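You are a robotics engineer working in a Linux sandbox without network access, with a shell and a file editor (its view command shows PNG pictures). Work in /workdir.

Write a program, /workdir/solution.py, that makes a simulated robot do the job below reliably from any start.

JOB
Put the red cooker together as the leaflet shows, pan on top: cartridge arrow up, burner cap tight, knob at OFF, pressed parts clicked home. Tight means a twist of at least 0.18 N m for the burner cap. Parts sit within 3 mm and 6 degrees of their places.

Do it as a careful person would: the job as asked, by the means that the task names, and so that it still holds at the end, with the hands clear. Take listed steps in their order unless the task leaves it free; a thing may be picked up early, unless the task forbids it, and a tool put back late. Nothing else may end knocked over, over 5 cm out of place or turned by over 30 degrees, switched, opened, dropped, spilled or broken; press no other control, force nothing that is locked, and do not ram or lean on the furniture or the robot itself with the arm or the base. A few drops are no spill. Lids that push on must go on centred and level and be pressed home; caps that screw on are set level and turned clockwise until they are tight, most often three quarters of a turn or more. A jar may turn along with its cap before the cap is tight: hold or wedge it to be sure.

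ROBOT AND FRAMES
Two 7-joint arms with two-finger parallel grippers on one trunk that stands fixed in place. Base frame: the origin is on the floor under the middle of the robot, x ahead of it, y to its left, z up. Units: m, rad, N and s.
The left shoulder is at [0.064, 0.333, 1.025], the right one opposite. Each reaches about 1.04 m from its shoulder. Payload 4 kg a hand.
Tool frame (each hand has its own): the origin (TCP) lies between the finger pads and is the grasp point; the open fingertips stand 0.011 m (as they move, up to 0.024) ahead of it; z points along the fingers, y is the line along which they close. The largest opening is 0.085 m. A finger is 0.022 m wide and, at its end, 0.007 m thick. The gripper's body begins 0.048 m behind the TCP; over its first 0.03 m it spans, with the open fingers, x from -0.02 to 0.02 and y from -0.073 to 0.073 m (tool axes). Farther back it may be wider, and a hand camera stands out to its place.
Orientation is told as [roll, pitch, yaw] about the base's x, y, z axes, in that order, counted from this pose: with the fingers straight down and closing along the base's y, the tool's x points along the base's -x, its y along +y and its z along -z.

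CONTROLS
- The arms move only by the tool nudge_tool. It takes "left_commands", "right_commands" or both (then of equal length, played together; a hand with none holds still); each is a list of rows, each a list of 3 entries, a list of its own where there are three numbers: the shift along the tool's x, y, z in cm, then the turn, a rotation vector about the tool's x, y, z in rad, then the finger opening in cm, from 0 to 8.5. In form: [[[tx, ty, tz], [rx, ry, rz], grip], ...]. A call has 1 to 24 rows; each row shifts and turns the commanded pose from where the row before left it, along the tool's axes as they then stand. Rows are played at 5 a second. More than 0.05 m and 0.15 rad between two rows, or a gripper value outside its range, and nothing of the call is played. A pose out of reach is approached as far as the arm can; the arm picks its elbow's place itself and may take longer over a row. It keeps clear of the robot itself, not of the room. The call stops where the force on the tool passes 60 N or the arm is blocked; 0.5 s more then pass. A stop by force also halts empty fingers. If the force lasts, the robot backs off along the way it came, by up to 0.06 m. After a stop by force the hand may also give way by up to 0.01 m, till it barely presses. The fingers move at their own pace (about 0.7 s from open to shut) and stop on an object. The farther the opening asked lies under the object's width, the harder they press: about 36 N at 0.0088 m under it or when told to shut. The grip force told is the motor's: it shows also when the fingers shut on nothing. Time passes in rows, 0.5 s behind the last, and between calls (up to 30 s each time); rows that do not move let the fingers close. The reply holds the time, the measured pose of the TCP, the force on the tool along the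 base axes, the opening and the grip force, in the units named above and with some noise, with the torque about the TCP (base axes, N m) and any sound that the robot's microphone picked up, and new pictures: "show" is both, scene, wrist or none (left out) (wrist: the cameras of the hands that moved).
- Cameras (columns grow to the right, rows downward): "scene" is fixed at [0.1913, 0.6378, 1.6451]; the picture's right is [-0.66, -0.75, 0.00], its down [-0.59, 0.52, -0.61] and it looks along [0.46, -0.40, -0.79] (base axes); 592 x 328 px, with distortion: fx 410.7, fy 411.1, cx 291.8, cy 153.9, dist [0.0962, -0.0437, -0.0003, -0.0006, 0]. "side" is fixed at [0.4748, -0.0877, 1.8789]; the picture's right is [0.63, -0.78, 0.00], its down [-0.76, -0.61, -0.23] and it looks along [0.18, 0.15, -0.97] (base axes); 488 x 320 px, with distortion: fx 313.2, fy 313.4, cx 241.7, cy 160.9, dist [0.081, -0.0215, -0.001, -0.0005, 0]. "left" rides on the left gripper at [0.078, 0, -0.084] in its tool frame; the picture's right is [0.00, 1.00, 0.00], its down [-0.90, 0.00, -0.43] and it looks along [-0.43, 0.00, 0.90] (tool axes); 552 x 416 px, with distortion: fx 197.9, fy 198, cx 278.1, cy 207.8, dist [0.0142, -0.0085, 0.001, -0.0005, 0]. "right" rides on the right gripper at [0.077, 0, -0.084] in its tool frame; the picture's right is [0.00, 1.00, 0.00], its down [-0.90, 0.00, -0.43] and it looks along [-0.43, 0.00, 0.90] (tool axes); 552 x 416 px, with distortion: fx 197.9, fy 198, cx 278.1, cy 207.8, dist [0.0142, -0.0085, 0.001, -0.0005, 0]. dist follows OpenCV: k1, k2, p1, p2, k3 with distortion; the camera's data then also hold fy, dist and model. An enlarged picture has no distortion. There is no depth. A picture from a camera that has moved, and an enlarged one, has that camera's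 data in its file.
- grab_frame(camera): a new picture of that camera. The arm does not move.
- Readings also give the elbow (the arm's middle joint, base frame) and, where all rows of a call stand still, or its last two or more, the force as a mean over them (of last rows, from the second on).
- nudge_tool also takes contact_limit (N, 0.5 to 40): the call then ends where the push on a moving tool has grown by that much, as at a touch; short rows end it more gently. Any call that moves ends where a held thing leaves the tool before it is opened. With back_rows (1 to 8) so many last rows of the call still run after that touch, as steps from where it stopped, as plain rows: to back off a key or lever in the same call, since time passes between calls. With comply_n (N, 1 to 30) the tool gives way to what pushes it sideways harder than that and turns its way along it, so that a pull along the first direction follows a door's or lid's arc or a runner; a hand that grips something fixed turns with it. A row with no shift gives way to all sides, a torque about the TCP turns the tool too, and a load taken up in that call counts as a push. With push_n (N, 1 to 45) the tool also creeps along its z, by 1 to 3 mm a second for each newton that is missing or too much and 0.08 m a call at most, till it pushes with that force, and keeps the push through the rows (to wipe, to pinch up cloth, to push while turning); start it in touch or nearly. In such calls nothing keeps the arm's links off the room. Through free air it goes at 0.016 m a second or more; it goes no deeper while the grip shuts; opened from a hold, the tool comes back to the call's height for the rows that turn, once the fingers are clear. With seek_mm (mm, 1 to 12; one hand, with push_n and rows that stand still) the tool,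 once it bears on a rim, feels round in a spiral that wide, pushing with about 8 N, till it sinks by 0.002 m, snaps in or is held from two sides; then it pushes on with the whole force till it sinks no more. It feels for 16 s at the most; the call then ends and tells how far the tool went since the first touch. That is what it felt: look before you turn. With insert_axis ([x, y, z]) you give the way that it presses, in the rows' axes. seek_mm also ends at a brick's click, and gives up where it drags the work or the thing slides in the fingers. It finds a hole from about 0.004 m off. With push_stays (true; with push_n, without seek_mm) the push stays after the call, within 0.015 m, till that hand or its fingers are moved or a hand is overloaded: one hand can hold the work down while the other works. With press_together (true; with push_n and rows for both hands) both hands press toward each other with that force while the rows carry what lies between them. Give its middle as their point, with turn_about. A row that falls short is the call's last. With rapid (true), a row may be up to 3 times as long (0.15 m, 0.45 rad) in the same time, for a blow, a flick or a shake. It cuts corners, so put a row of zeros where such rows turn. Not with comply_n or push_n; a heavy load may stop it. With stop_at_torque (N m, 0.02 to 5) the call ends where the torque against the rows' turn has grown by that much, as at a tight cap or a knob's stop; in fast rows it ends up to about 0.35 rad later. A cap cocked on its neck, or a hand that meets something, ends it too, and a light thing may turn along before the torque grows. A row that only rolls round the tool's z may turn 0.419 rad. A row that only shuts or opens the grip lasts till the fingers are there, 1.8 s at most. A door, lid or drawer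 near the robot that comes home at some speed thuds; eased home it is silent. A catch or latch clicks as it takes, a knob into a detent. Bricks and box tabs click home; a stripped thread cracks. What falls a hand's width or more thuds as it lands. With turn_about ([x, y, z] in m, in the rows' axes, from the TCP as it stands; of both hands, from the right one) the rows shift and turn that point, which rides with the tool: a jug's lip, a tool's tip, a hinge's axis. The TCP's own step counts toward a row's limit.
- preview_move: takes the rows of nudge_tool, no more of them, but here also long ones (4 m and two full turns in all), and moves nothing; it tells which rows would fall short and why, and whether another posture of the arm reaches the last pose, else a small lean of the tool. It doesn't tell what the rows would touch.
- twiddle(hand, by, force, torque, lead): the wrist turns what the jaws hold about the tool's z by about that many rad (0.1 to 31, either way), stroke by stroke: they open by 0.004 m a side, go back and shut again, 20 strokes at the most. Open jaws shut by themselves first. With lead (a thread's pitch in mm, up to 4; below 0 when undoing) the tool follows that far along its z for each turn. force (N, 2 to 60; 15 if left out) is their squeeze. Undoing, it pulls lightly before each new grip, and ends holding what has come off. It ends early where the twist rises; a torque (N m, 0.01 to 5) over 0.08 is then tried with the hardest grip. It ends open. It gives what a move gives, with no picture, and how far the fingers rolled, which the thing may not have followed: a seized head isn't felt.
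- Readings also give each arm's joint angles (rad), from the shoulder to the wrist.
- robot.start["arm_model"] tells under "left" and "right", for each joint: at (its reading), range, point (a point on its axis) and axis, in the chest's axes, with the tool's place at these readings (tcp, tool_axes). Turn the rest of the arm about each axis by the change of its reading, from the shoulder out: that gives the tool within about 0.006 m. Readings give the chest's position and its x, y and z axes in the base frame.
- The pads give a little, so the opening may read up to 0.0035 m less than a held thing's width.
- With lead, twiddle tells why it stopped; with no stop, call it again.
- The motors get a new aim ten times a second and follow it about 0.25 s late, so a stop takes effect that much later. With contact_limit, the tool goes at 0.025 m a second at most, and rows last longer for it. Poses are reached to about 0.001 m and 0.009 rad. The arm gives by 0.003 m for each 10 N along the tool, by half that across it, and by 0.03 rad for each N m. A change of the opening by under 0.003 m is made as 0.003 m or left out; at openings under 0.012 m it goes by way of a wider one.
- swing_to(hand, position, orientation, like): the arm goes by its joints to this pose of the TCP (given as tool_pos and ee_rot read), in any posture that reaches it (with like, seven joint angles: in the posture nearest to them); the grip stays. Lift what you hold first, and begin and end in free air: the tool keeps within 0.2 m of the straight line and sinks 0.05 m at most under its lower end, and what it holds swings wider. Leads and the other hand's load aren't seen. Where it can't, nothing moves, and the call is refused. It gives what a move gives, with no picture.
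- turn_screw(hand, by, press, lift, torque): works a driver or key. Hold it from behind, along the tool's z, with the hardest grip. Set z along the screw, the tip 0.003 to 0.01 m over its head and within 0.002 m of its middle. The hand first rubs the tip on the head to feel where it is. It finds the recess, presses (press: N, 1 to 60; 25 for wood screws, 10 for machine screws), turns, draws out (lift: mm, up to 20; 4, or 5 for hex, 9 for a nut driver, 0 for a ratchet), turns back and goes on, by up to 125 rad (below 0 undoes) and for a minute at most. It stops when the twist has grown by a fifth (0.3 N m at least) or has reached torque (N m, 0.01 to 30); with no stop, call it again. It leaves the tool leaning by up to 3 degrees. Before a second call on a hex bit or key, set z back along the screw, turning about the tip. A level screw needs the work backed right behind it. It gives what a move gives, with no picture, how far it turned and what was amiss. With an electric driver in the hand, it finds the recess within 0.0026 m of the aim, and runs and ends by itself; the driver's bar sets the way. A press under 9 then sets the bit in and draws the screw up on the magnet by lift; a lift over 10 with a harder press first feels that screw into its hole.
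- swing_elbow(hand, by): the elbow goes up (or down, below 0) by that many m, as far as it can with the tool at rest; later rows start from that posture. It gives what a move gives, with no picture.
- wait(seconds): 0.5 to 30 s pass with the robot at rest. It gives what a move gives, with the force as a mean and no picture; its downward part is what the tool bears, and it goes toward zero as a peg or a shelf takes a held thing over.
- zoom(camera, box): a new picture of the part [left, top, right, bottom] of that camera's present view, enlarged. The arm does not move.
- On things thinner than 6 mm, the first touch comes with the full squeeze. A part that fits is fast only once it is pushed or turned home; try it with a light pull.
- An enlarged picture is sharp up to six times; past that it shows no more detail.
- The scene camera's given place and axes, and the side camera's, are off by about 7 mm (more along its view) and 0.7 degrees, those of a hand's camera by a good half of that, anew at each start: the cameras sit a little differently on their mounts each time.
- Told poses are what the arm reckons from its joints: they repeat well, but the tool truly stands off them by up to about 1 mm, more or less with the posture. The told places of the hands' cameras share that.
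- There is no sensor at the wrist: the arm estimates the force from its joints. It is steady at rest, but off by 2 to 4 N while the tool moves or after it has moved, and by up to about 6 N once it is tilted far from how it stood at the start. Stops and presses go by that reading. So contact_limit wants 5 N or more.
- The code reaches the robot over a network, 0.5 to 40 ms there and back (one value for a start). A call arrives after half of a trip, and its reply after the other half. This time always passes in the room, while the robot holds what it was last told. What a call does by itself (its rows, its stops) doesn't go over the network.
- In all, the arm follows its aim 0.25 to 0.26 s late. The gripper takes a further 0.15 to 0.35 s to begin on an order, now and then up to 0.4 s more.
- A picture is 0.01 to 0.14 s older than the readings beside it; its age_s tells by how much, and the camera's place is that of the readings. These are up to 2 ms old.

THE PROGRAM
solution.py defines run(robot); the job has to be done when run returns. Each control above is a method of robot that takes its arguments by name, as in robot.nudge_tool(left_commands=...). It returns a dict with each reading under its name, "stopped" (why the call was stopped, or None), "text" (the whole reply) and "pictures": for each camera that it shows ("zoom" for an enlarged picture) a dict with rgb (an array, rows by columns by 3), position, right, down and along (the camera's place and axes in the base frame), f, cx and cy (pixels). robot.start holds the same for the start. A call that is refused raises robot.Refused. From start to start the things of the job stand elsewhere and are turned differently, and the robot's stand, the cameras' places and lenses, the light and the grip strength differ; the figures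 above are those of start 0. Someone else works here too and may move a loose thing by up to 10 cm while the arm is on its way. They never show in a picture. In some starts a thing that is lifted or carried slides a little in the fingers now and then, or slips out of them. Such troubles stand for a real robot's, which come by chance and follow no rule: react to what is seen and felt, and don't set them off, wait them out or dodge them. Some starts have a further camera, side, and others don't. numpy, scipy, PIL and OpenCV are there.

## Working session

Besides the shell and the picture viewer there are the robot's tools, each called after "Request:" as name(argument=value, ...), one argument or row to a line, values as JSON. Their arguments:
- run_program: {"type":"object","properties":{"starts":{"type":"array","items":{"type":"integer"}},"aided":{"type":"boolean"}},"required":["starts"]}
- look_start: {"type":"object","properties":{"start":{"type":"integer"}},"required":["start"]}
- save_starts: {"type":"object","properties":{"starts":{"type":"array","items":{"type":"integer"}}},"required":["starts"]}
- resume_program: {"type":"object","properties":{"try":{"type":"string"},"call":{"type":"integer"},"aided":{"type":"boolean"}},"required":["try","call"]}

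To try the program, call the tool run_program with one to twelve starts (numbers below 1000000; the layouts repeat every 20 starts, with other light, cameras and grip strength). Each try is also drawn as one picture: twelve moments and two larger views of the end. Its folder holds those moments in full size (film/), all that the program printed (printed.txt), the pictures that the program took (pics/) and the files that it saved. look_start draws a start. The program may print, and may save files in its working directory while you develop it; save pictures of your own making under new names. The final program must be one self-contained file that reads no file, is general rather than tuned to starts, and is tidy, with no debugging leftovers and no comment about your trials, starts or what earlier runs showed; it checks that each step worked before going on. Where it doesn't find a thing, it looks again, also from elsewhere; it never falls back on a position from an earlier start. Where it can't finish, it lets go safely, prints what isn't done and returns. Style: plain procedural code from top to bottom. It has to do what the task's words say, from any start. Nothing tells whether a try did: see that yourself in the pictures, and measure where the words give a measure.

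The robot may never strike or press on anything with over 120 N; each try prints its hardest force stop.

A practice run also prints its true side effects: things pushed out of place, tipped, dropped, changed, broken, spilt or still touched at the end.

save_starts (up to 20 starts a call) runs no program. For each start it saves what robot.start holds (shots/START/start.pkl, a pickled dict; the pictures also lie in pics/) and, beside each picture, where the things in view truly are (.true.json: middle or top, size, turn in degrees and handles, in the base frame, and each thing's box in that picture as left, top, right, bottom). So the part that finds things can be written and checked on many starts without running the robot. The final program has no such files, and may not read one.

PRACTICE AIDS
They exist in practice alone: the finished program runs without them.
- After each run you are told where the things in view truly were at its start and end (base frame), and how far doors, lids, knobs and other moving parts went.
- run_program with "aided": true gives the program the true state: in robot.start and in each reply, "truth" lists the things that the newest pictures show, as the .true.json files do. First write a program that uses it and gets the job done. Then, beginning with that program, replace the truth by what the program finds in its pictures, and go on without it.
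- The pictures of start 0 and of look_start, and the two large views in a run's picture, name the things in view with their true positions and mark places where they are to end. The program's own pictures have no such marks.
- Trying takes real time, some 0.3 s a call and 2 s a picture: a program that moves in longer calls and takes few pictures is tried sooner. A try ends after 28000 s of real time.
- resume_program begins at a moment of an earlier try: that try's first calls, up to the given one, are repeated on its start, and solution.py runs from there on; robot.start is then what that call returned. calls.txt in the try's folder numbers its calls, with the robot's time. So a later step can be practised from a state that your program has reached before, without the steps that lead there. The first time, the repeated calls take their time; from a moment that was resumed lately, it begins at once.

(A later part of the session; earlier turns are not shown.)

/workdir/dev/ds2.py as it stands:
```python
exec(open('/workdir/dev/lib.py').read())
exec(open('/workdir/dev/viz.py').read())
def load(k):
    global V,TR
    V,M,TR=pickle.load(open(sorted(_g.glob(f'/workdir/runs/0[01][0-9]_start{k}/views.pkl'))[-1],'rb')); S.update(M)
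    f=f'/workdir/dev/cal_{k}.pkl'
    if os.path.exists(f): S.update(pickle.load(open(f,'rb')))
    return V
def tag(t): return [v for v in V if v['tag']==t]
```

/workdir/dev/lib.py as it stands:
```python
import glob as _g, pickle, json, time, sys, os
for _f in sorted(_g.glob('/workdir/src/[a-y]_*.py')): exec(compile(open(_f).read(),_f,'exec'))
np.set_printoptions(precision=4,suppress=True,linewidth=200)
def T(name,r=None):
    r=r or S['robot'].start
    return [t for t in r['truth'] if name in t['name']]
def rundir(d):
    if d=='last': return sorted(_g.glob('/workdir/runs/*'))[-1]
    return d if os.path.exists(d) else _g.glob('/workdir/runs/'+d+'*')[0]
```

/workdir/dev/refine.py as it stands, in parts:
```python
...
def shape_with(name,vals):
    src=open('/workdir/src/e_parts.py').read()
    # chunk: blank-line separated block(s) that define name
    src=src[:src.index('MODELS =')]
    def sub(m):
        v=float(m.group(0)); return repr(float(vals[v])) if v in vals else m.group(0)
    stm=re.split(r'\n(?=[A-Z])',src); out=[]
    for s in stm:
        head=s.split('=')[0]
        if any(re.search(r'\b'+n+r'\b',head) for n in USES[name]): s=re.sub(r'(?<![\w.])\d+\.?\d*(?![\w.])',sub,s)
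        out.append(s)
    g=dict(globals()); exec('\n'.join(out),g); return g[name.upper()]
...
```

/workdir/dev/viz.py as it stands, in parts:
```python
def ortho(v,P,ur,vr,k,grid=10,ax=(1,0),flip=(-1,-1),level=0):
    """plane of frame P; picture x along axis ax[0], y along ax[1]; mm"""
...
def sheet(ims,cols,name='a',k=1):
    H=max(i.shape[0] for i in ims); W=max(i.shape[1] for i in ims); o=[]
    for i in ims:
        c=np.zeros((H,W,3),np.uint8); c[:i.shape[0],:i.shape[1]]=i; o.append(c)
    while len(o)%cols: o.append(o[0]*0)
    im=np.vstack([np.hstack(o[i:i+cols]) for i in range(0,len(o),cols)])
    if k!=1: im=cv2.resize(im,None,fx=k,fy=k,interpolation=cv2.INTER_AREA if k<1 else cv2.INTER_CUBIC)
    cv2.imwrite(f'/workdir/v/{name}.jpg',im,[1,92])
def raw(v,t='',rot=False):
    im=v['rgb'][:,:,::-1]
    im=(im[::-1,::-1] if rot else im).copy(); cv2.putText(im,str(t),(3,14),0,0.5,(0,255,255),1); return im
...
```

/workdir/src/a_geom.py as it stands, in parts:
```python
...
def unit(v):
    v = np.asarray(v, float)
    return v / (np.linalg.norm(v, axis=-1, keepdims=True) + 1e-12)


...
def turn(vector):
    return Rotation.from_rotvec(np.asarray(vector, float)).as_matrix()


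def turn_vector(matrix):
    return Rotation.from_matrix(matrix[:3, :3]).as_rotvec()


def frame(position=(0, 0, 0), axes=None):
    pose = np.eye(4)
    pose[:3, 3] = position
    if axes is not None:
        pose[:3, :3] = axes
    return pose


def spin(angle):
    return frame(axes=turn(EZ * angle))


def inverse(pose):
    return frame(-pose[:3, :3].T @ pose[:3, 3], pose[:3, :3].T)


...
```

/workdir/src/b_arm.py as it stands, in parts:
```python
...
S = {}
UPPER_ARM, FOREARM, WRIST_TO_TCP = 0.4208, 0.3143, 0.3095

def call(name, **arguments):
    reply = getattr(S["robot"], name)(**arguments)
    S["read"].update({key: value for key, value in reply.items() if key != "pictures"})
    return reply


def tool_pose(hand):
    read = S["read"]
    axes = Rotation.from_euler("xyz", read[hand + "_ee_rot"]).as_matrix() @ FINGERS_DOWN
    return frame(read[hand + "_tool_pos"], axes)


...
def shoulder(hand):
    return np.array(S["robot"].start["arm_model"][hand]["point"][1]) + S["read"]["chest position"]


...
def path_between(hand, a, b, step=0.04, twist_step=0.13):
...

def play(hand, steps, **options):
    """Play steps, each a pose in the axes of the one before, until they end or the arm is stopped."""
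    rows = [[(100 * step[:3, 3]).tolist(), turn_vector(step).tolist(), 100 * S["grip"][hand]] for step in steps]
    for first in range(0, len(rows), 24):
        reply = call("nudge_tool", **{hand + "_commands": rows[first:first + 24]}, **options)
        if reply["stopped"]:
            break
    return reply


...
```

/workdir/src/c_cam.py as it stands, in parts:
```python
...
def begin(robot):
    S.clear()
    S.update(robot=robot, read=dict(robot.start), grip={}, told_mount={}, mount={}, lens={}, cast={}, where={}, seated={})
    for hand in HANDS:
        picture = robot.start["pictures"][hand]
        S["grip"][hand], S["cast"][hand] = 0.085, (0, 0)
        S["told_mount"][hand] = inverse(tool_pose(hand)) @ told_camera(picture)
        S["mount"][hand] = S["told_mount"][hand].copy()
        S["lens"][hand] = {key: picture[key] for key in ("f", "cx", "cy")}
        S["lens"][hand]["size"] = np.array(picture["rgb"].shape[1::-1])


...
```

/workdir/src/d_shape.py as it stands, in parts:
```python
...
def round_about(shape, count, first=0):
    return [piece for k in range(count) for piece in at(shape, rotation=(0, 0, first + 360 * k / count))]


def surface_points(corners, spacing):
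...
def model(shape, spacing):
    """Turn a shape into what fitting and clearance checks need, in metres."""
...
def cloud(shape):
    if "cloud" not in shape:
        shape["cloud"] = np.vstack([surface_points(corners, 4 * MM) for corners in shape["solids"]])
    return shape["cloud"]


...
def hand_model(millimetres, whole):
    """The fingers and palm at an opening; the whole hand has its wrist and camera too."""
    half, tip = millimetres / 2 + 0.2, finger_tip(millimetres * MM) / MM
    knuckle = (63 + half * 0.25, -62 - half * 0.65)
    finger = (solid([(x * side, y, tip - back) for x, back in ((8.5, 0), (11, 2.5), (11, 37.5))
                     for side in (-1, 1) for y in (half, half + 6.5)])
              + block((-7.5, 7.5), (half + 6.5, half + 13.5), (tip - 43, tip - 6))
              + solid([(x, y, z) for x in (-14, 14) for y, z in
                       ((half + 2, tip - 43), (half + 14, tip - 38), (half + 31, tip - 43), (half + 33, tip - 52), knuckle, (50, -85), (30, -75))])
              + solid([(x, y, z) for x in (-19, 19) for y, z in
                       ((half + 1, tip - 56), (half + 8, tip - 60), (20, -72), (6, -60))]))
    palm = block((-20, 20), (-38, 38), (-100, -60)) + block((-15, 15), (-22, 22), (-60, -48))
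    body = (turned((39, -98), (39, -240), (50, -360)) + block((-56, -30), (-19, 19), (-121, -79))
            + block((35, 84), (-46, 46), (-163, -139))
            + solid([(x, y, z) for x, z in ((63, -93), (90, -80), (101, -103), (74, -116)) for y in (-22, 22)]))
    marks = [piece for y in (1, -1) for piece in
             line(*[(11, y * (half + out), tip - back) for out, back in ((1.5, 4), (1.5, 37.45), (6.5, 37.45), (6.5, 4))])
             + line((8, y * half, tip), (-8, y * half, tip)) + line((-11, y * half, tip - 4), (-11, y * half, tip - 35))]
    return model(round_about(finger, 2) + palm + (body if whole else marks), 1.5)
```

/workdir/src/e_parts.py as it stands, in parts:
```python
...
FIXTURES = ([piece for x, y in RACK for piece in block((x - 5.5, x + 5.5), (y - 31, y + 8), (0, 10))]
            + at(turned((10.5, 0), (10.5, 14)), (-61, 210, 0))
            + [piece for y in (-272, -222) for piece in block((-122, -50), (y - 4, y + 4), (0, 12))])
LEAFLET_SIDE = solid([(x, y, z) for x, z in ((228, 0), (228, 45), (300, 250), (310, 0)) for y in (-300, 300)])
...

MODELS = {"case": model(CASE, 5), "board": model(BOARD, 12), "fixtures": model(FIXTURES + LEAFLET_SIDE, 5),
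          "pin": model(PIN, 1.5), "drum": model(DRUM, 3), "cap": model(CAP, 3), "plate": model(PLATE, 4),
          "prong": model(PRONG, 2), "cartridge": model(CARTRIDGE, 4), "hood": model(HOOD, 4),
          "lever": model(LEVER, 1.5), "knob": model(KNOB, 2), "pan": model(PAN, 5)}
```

View /workdir/start0/pics/000_scene.png

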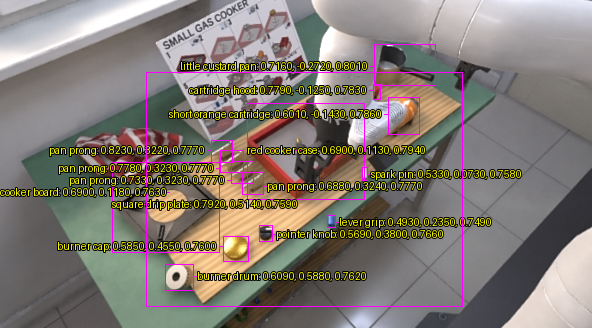

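```bash
cd /workdir; wc dev/all.txt; head -c 3000 dev/all.txt; ls runs; cat runs/009_start1/calls.txt | head -20; ls runs/009_start1; ls v | head -50
```

```text
  317  4364 30178 dev/all.txt
--- 0 {'scene': ((328, 592), 410.7, [0.19, 0.64, 1.65]), 'right': ((416, 552), 197.9, [0.37, -0.11, 1.13]), 'left': ((416, 552), 197.9, [0.36, 0.33, 1.2]), 'side': ((320, 488), 313.2, [0.47, -0.09, 1.88])} [0.0, -0.0, 1.0247]
    burner cap [0.585, 0.455, 0.76] [0.056, 0.056, 0.016] -91.0 0 [0.752, 0.768] 
    burner drum [0.609, 0.588, 0.762] [0.052, 0.052, 0.026] -18.0 24 [0.737, 0.787] 
    cartridge hood [0.779, -0.125, 0.783] [0.102, 0.145, 0.063] -97.0 0 [0.752, 0.815] 
    cooker board [0.69, 0.118, 0.763] [0.92, 0.33, 0.046] -91.0 0 [0.74, 0.786] 
    lever grip [0.493, 0.235, 0.749] [0.018, 0.018, 0.024] -134.0 90 [0.736, 0.761] 
    little custard pan [0.716, -0.272, 0.801] [0.228, 0.12, 0.099] 179.0 0 [0.752, 0.851] [[0.644, -0.271, 0.832]]
    pan prong [0.688, 0.324, 0.777] [0.066, 0.004, 0.05] -91.0 0 [0.752, 0.802] 
    pan prong [0.733, 0.323, 0.777] [0.066, 0.004, 0.05] -91.0 0 [0.752, 0.802] 
    pan prong [0.778, 0.323, 0.777] [0.066, 0.004, 0.05] -91.0 0 [0.752, 0.802] 
    pan prong [0.823, 0.322, 0.777] [0.066, 0.004, 0.05] -91.0 0 [0.752, 0.802] 
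    pointer knob [0.569, 0.38, 0.766] [0.032, 0.032, 0.028] -41.0 0 [0.752, 0.78] 
    red cooker case [0.69, 0.113, 0.794] [0.3, 0.204, 0.083] -91.0 0 [0.752, 0.835] 
    short orange cartridge [0.601, -0.143, 0.786] [0.065, 0.065, 0.135] 179.0 90 [0.753, 0.82] 
    spark pin [0.533, 0.073, 0.758] [0.012, 0.012, 0.04] -138.0 90 [0.752, 0.764] 
    square drip plate [0.792, 0.514, 0.759] [0.186, 0.186, 0.015] 5.0 0 [0.752, 0.767] 
--- 1 {'scene': ((328, 592), 387.6, [0.38, -0.85, 1.47]), 'right': ((416, 552), 197.9, [0.38, -0.07, 1.18]), 'left': ((416, 552), 197.9, [0.43, 0.37, 1.13]), 'side': ((320, 488), 379.5, [0.39, 0.07, 1.98])} [-0.0001, -0.0001, 1.0248]
    burner cap [0.575, 0.415, 0.76] [0.056, 0.056, 0.016] -90.0 0 [0.752, 0.768] 
    burner drum [0.566, 0.539, 0.765] [0.052, 0.052, 0.026] 87.0 0 [0.752, 0.778] 
    cartridge hood [0.76, -0.165, 0.783] [0.102, 0.145, 0.063] 90.0 0 [0.752, 0.815] 
    cooker board [0.685, 0.08, 0.763] [0.92, 0.33, 0.046] -90.0 0 [0.74, 0.786] 
    lever grip [0.585, 0.267, 0.761] [0.018, 0.018, 0.024] -33.0 87 [0.749, 0.773] 
    little custard pan [0.734, -0.424, 0.78] [0.228, 0.12, 0.099] -161.0 37 [0.664, 0.897] [[0.666, -0.457, 0.766]]
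    pan prong [0.68, 0.286, 0.777] [0.066, 0.004, 0.05] -90.0 0 [0.752, 0.802] 
    pan prong [0.725, 0.286, 0.777] [0.066, 0.004, 0.05] -90.0 0 [0.752, 0.802] 
    pan prong [0.77, 0.286, 0.777] [0.066, 0.004, 0.05] -90.0 0 [0.752, 0.802] 
    pan prong [0.815, 0.286, 0.777] [0.066, 0.004, 0.05] -90.0 0 [0.752, 0.802] 
    pointer knob [0.492, 0.346, 0.756] [0.032, 0.032, 0.028] 83.0 90 [0.738, 0.773] 
    red cooker case [0.685, 0.075, 0.794] [0.3, 0.204, 0.083] -90.0 0 [0.752, 0.835] 
    short orange cartridge [0.599, -0.183, 0.786] [0.065, 0.065, 0.135] 180.0 90 [0.753, 0.82] 
    spark pin [0.503, 0.008, 0.749] [0.012, 0.012, 0.04] -169.0 79 [0.739, 0.76] 
    square drip plate [0.749, 0.5, 0.759] 002_start1
003_start0
004_start0
005_start0
006_start3
007_start3
008_start3
009_start1
009_start2
009_start6
009_start9
010_start1
1 8.0 s swing_to
2 17.4 s swing_to
3 19.3 s nudge_tool
4 20.0 s nudge_tool
5 20.0 s grab_frame
6 20.1 s zoom
7 20.1 s zoom
8 20.1 s zoom
9 20.1 s zoom
10 20.2 s zoom
11 20.2 s zoom
12 20.2 s zoom
13 22.2 s nudge_tool
14 22.9 s nudge_tool
15 22.9 s grab_frame
16 23.0 s zoom
17 23.0 s zoom
18 23.0 s zoom
19 23.1 s zoom
20 23.1 s zoom
calls.txt
film
film.png
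pics
printed.txt
solution.py
views.pkl
a.jpg
b.jpg
b.png
m_left0.jpg
m_left1.jpg
m_right0.jpg
m_right1.jpg
m_scene0.jpg
m_scene1.jpg
m_side0.jpg
m_side1.jpg
```

```bash
cd /workdir; python3 - <<'E'
import json,glob
print(json.dumps(json.load(open('shots/1/pics/000_side.true.json' if glob.glob('shots/1/pics/000_side.true.json') else 'shots/1/pics/000_scene.true.json')))[:3000])
E
```

```text
{"time_s": 0.0, "things": [{"name": "red cooker case", "centre": [0.685, 0.075, 0.794], "size": [0.3, 0.204, 0.083], "yaw": -90.0, "tilt": 0, "foot_top_z": [0.752, 0.835], "box": [171, 124, 276, 204]}, {"name": "burner drum", "centre": [0.566, 0.539, 0.765], "size": [0.052, 0.052, 0.026], "yaw": 87.0, "tilt": 0, "foot_top_z": [0.752, 0.778]}, {"name": "square drip plate", "centre": [0.749, 0.5, 0.759], "size": [0.186, 0.186, 0.015], "yaw": -17.0, "tilt": 0, "foot_top_z": [0.752, 0.767], "box": [54, 138, 124, 201]}, {"name": "pan prong", "centre": [0.815, 0.286, 0.777], "size": [0.066, 0.004, 0.05], "yaw": -90.0, "tilt": 0, "foot_top_z": [0.752, 0.802], "box": [142, 133, 163, 141]}, {"name": "pan prong", "centre": [0.77, 0.286, 0.777], "size": [0.066, 0.004, 0.05], "yaw": -90.0, "tilt": 0, "foot_top_z": [0.752, 0.802], "box": [143, 146, 165, 154]}, {"name": "pan prong", "centre": [0.725, 0.286, 0.777], "size": [0.066, 0.004, 0.05], "yaw": -90.0, "tilt": 0, "foot_top_z": [0.752, 0.802], "box": [145, 160, 167, 166]}, {"name": "pan prong", "centre": [0.68, 0.286, 0.777], "size": [0.066, 0.004, 0.05], "yaw": -90.0, "tilt": 0, "foot_top_z": [0.752, 0.802], "box": [146, 174, 168, 180]}, {"name": "short orange cartridge", "centre": [0.599, -0.183, 0.786], "size": [0.065, 0.065, 0.135], "yaw": 180.0, "tilt": 90, "foot_top_z": [0.753, 0.82], "box": [284, 164, 321, 190]}, {"name": "cartridge hood",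 "centre": [0.76, -0.165, 0.783], "size": [0.102, 0.145, 0.063], "yaw": 90.0, "tilt": 0, "foot_top_z": [0.752, 0.815], "box": [272, 106, 312, 156]}, {"name": "little custard pan", "centre": [0.734, -0.424, 0.78], "size": [0.228, 0.12, 0.099], "yaw": -161.0, "tilt": 37, "foot_top_z": [0.664, 0.897], "handles": [[0.666, -0.457, 0.766]], "box": [342, 91, 393, 156]}, {"name": "spark pin", "centre": [0.503, 0.008, 0.749], "size": [0.012, 0.012, 0.04], "yaw": -169.0, "tilt": 79, "foot_top_z": [0.739, 0.76], "box": [250, 212, 257, 224]}, {"name": "burner cap", "centre": [0.575, 0.415, 0.76], "size": [0.056, 0.056, 0.016], "yaw": -90.0, "tilt": 0, "foot_top_z": [0.752, 0.768], "box": [113, 208, 132, 220]}, {"name": "pointer knob", "centre": [0.492, 0.346, 0.756], "size": [0.032, 0.032, 0.028], "yaw": 83.0, "tilt": 90, "foot_top_z": [0.738, 0.773], "box": [142, 235, 153, 245]}, {"name": "lever grip", "centre": [0.585, 0.267, 0.761], "size": [0.018, 0.018, 0.024], "yaw": -33.0, "tilt": 87, "foot_top_z": [0.749, 0.773], "box": [165, 202, 174, 210]}, {"name": "cooker board", "centre": [0.685, 0.08, 0.763], "size": [0.92, 0.33, 0.046], "yaw": -90.0, "tilt": 0, "foot_top_z": [0.74, 0.786], "box": [78, 98, 371, 239]}]}
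```

```bash
cd /workdir; python3 - <<'E'
import re,ast
cur=None;D={}
for l in open('dev/all.txt'):
    if l.startswith('---'): cur=int(l.split()[1]); D[cur]={}; continue
    m=re.match(r'\s*(.*?) (\[.*?\]) (\[.*?\]) (\S+) (\S+)',l)
    if m: D[cur][m[1]]=(ast.literal_eval(m[2]),float(m[4]),int(m[5]))
for k,d in D.items():
    s=f'{k:2d} '
    for n,a in (('red cooker case','case'),('spark pin','pin'),('lever grip','lev'),('pointer knob','knob'),('burner drum','drum'),('burner cap','cap'),('square drip plate','pl'),('short orange cartridge','car'),('cartridge hood','hood'),('little custard pan','pan')):
        if n in d:
            c,y,t=d[n]; s+=f"{a} {c[0]*100:.0f},{c[1]*100:.0f}"+(f" y{y:.0f}" if a in('pin','lev','car','hood','pan') else '')+(f" t{t}" if t and a!='car' else '')+'|'
    print(s)
E
```

```text
 0 case 69,11|pin 53,7 y-138 t90|lev 49,24 y-134 t90|knob 57,38|drum 61,59 t24|cap 58,46|pl 79,51|car 60,-14 y179|hood 78,-12 y-97|pan 72,-27 y179|
 1 case 68,8|pin 50,1 y-169 t79|lev 58,27 y-33 t87|knob 49,35 t90|drum 57,54|cap 57,42|pl 75,50|car 60,-18 y180|hood 76,-16 y90|pan 73,-42 y-161 t37|
 2 case 70,8|pin 52,24 y-113 t78|lev 52,18 y89|knob 54,33|drum 61,54|cap 53,45 t26|pl 76,45|car 61,-17 y180|hood 77,-16 y90|pan 73,-41 y-5 t40|
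 3 case 68,8|pin 63,34 y-149 t90|lev 50,30 y-66 t90|knob 56,34|drum 53,53|cap 55,41|pl 72,48|car 60,-18 y180|hood 76,-16 y90|pan 72,-31 y180|
 4 case 68,11|pin 65,33 y164 t90|lev 58,34 y173 t90|knob 50,30 t25|drum 55,53|cap 55,44|pl 75,49|car 59,-14 y178|hood 75,-13 y88|pan 82,-33 y-17|
 5 case 68,7|pin 61,25 y-129 t90|lev 59,33 y-151 t87|knob 65,30|drum 60,48|cap 60,40|pl 75,44|car 60,-18 y180|hood 76,-17 y90|pan 65,-34 y178|
 6 case 69,8|pin 85,27 y144 t90|lev 52,8 y-91 t90|knob 51,24 t29|drum 52,57 t16|cap 58,42|pl 77,51|car 60,-18 y179|hood 76,-16 y89|pan 76,-37 y-73|
 7 case 69,4|pin 62,27 y-91 t90|lev 64,23 y155 t90|knob 49,25 t90|drum 56,50|cap 53,38|pl 77,46|car 60,-22 y-180|hood 76,-22 y71|pan 74,-40 y15|
 8 case 68,12|pin 54,31 y-87 t90|lev 48,14 y-78 t82|knob 59,33|drum 62,57|cap 64,41|pl 78,51|car 60,-13 y180|hood 76,-12 y90|pan 74,-30 y-171|
 9 case 68,12|pin 69,34 y151 t90|lev 56,34 y71 t90|knob 58,39|drum 55,60 t21|cap 51,46|pl 73,49|car 60,-13 y-179|hood 76,-11 y91|pan 77,-32 y-158|
10 case 68,12|pin 58,32 y162 t90|lev 53,29 y-108 t87|knob 62,37|drum 54,53|cap 56,46|pl 77,49|car 59,-14 y179|hood 75,-13 y89|pan 70,-30 y178|
11 case 68,7|pin 52,10 y147 t90|lev 49,21 y20 t90|knob 53,28|drum 58,56 t17|cap 57,41|pl 72,48|car 60,-19 y-179|hood 78,-17 y84|pan 66,-39 y-90|
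12 case 70,8|pin 50,10 y-20 t90|lev 85,30 y161 t90|knob 50,32 t90|drum 54,54|cap 56,46|pl 74,50|car 61,-17 y180|hood 77,-16 y90|pan 65,-36 y-147|
13 case 68,7|pin 51,10 y59 t90|lev 57,25 y-93 t90|knob 55,34|drum 59,50|cap 51,42 t27|pl 74,44|car 59,-18 y180|hood 75,-17 y90|pan 75,-40 y-93|
14 case 68,8|pin 50,21 y171 t90|lev 50,-1 y178 t87|knob 51,33 t32|drum 56,50|cap 57,42|pl 73,49|car 60,-18 y180|hood 76,-16 y90|pan 69,-41 y171 t32|
15 case 69,10|pin 66,28 y-127 t90|lev 51,4 y3 t90|knob 60,29|drum 62,52|cap 55,44|pl 78,49|car 60,-16 y179|hood 76,-14 y89|pan 73,-41 y-70 t32|
16 case 69,16|pin 53,17 y15 t90|lev 49,34 y-98 t90|knob 56,36|drum 53,62 t22|cap 61,53|pl 78,60|car 60,-9 y178|hood 74,-7 y-85|pan 77,-33 y9 t35|
17 case 70,4|pin 62,28 y-146 t90|lev 66,29 y-171 t87|knob 52,24 t33|drum 58,50|cap 57,36|pl 77,44|car 61,-22 y180|hood 74,-22 y83|pan 70,-40 y16|
18 case 67,5|pin 56,25 y158 t90|lev 49,20 y-167 t90|knob 60,29|drum 60,46|cap 51,37 t25|pl 78,50|car 58,-21 y179|hood 74,-20 y89|pan 80,-40 y-1|
19 case 68,12|pin 50,5 y-155 t90|lev 64,32 y125 t90|knob 50,38 t26|drum 54,60 t25|cap 57,50|pl 75,52|car 60,-13 y180|hood 76,-12 y90|pan 76,-34 y117 t6|
```

```bash
cd /workdir; cat > /tmp/x.py <<'E'
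exec(open('/workdir/dev/ds2.py').read())
ims=[]
for k in (1,2,6,9):
    load(k); ims+=[raw(v,k,True) for v in tag('all')]
sheet(ims,3)
E
python3 /tmp/x.py
```

```text
(no output)
```

View /workdir/v/a.jpg

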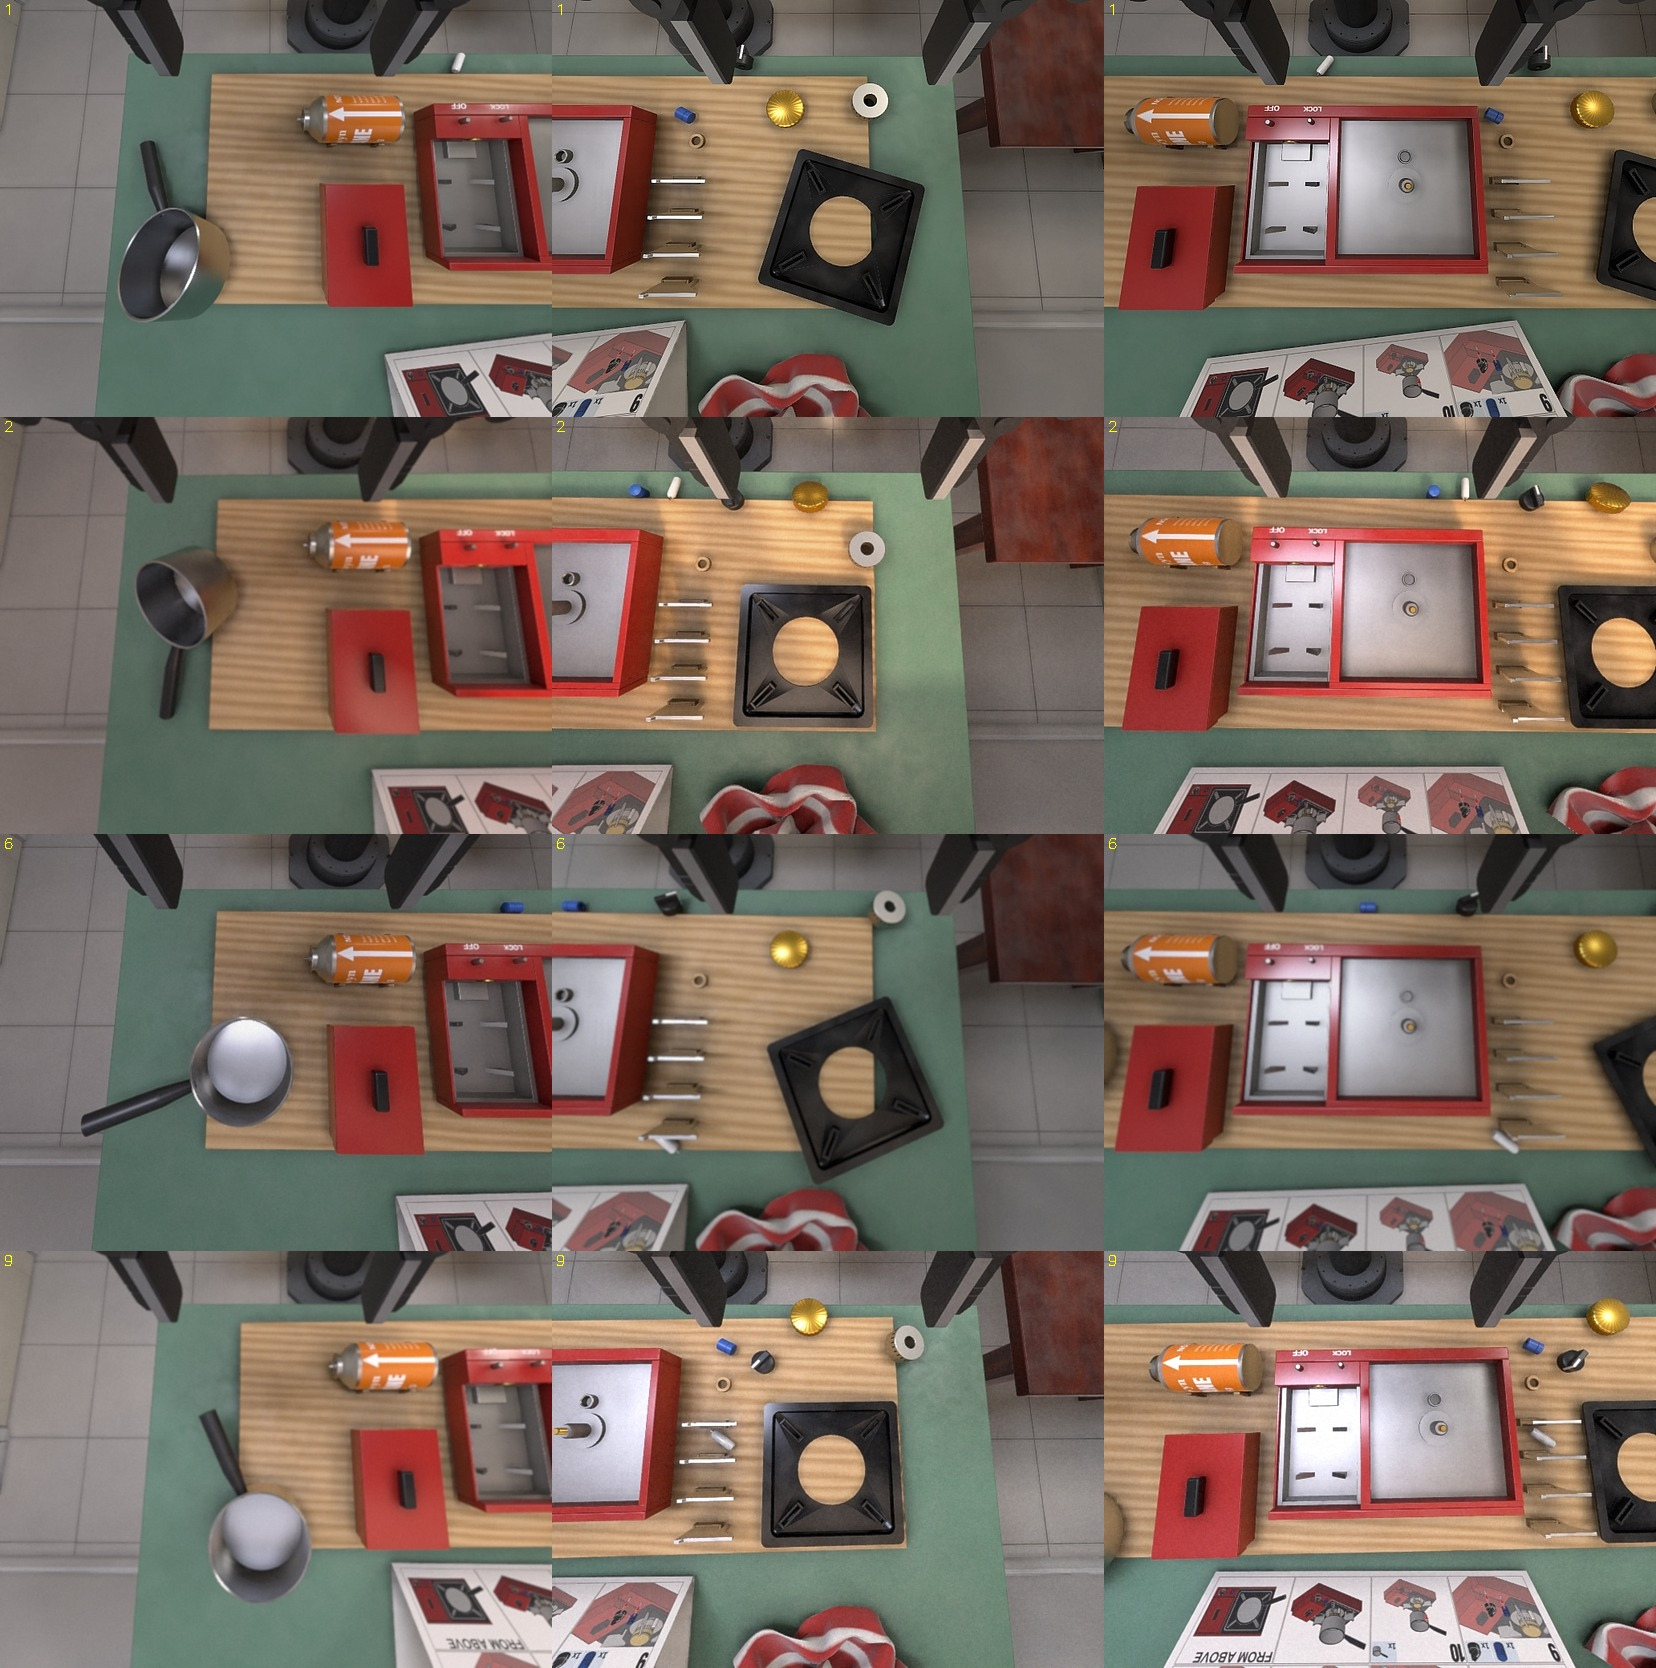

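```bash
cd /workdir; python3 - <<'E'
import re
p='src/b_arm.py'; s=open(p).read()
s=s.replace('''def call(name, **arguments):
    reply = getattr(S["robot"], name)(**arguments)
    S["read"].update({key: value for key, value in reply.items() if key != "pictures"})
    return reply
''','''def call(name, **arguments):
    reply = getattr(S["robot"], name)(**arguments)
    S["read"].update({key: value for key, value in reply.items() if key != "pictures"})
    S["clicks"] += "click" in reply["text"]
    return reply
''')
i=s.index('def play(')
s=s[:i]+'''def within_reach(hand, pose):
    """The pose, leant about the TCP as far as it takes for the arm to stretch to it."""
    for _ in range(40):
        line = pose[:3, 3] - WRIST_TO_TCP * pose[:3, 2] - shoulder(hand)
        if np.linalg.norm(line) < 0.731:
            break
        pose = frame(pose[:3, 3], turn(unit(np.cross(pose[:3, 2], line)) * DEG) @ pose[:3, :3])
    return pose


def play(hand, steps, **options):
    """Play steps, each a pose in the axes of the one before. True if the arm went through all of them."""
    rows = [[(100 * step[:3, 3]).tolist(), turn_vector(step).tolist(), 100 * S["grip"][hand]] for step in steps]
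    for first in range(0, len(rows), 24):
        reply = call("nudge_tool", **{hand + "_commands": rows[first:first + 24]}, **options)
        if reply["stopped"] or "out of reach" in reply["text"]:
            return False
    return True


def follow(hand, poses, rest=1, **options):
    poses = [tool_pose(hand), *poses]
    return play(hand, [inverse(a) @ b for a, b in zip(poses, poses[1:])] + [STILL] * rest, **options)


def move(hand, goal, step=0.04, **options):
    return follow(hand, path_between(hand, tool_pose(hand), goal, step), **options)


def settle(hand, goal, step=0.01):
    """Move to a pose close by, and take up what the arm falls short of it."""
    for _ in range(3):
        if not move(hand, goal, step):
            return False
        miss = inverse(goal) @ tool_pose(hand)
        if np.linalg.norm(miss[:3, 3]) < 0.4 * MM and np.linalg.norm(turn_vector(miss)) < 0.5 * DEG:
            break
    return True


def set_grip(hand, width):
    S["grip"][hand] = float(np.clip(width, 0, 0.085))
    play(hand, [STILL])
'''
open(p,'w').write(s)

p='src/c_cam.py'; s=open(p).read()
s=s.replace('cast={}, where={}, seated={})','cast={},\n             where={}, seated={}, held={}, clicks=0)')
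open(p,'w').write(s)

p='src/d_shape.py'; s=open(p).read()
s=s.replace('''        shape["cloud"] = np.vstack([surface_points(corners, 4 * MM) for corners in shape["solids"]])
''','''        remote = [np.linalg.norm(corners, axis=1).min() > shape.get("fine within", 1) for corners in shape["solids"]]
        shape["cloud"] = np.vstack([surface_points(corners, (12 if coarse else 4) * MM) for corners, coarse in zip(shape["solids"], remote)])
''')
s=s.replace('''    return model(round_about(finger, 2) + palm + (body if whole else marks), 1.5)
''','''    return {**model(round_about(finger, 2) + palm + (body if whole else marks), 1.5), "fine within": 0.06}
''')
open(p,'w').write(s)
p='src/e_parts.py'; s=open(p).read()
s=s.replace('"fixtures": model(FIXTURES + LEAFLET_SIDE, 5),','"fixtures": {**model(FIXTURES + LEAFLET_SIDE, 5), "fine within": 0.33},')
open(p,'w').write(s)
E
cat > /tmp/x.py <<'E'
exec(open('/workdir/dev/ds2.py').read())
ims=[]
for k in (1,9):
    load(k); t=TR['cooker board']; B=frame([*t['centre'][:2],0.752])@spin((t['yaw']+90)*DEG)
    print(k,TR['short orange cartridge'],t)
    for v in tag('cartridge'): ims.append(ortho(v,B,(-330,-170),(-150,-20),3.2,ax=(1,0),level=5))
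sheet(ims,2)
for n,m in MODELS.items():
    t0=time.time(); print(n,len(cloud(m)),round(time.time()-t0,2))
t0=time.time(); print(len(cloud(hand_model(20,True))),time.time()-t0)
E
python3 /tmp/x.py
```

```text
1 {'name': 'short orange cartridge', 'centre': [0.599, -0.183, 0.786], 'size': [0.065, 0.065, 0.135], 'yaw': 180.0, 'tilt': 90, 'foot_top_z': [0.753, 0.82]} {'name': 'cooker board', 'centre': [0.685, 0.08, 0.763], 'size': [0.92, 0.33, 0.046], 'yaw': -90.0, 'tilt': 0, 'foot_top_z': [0.74, 0.786]}
9 {'name': 'short orange cartridge', 'centre': [0.595, -0.134, 0.786], 'size': [0.065, 0.065, 0.135], 'yaw': -179.0, 'tilt': 90, 'foot_top_z': [0.753, 0.82]} {'name': 'cooker board', 'centre': [0.677, 0.13, 0.763], 'size': [0.92, 0.33, 0.046], 'yaw': -89.0, 'tilt': 0, 'foot_top_z': [0.74, 0.786]}
case 35316 0.07
board 64096 0.14
fixtures 6475 0.01
pin 188 0.01
drum 1002 0.0
cap 918 0.0
plate 9204 0.05
prong 758 0.0
cartridge 3616 0.02
hood 9132 0.01
lever 232 0.0
knob 576 0.0
pan 9992 0.04
6615 0.02194690704345703
```

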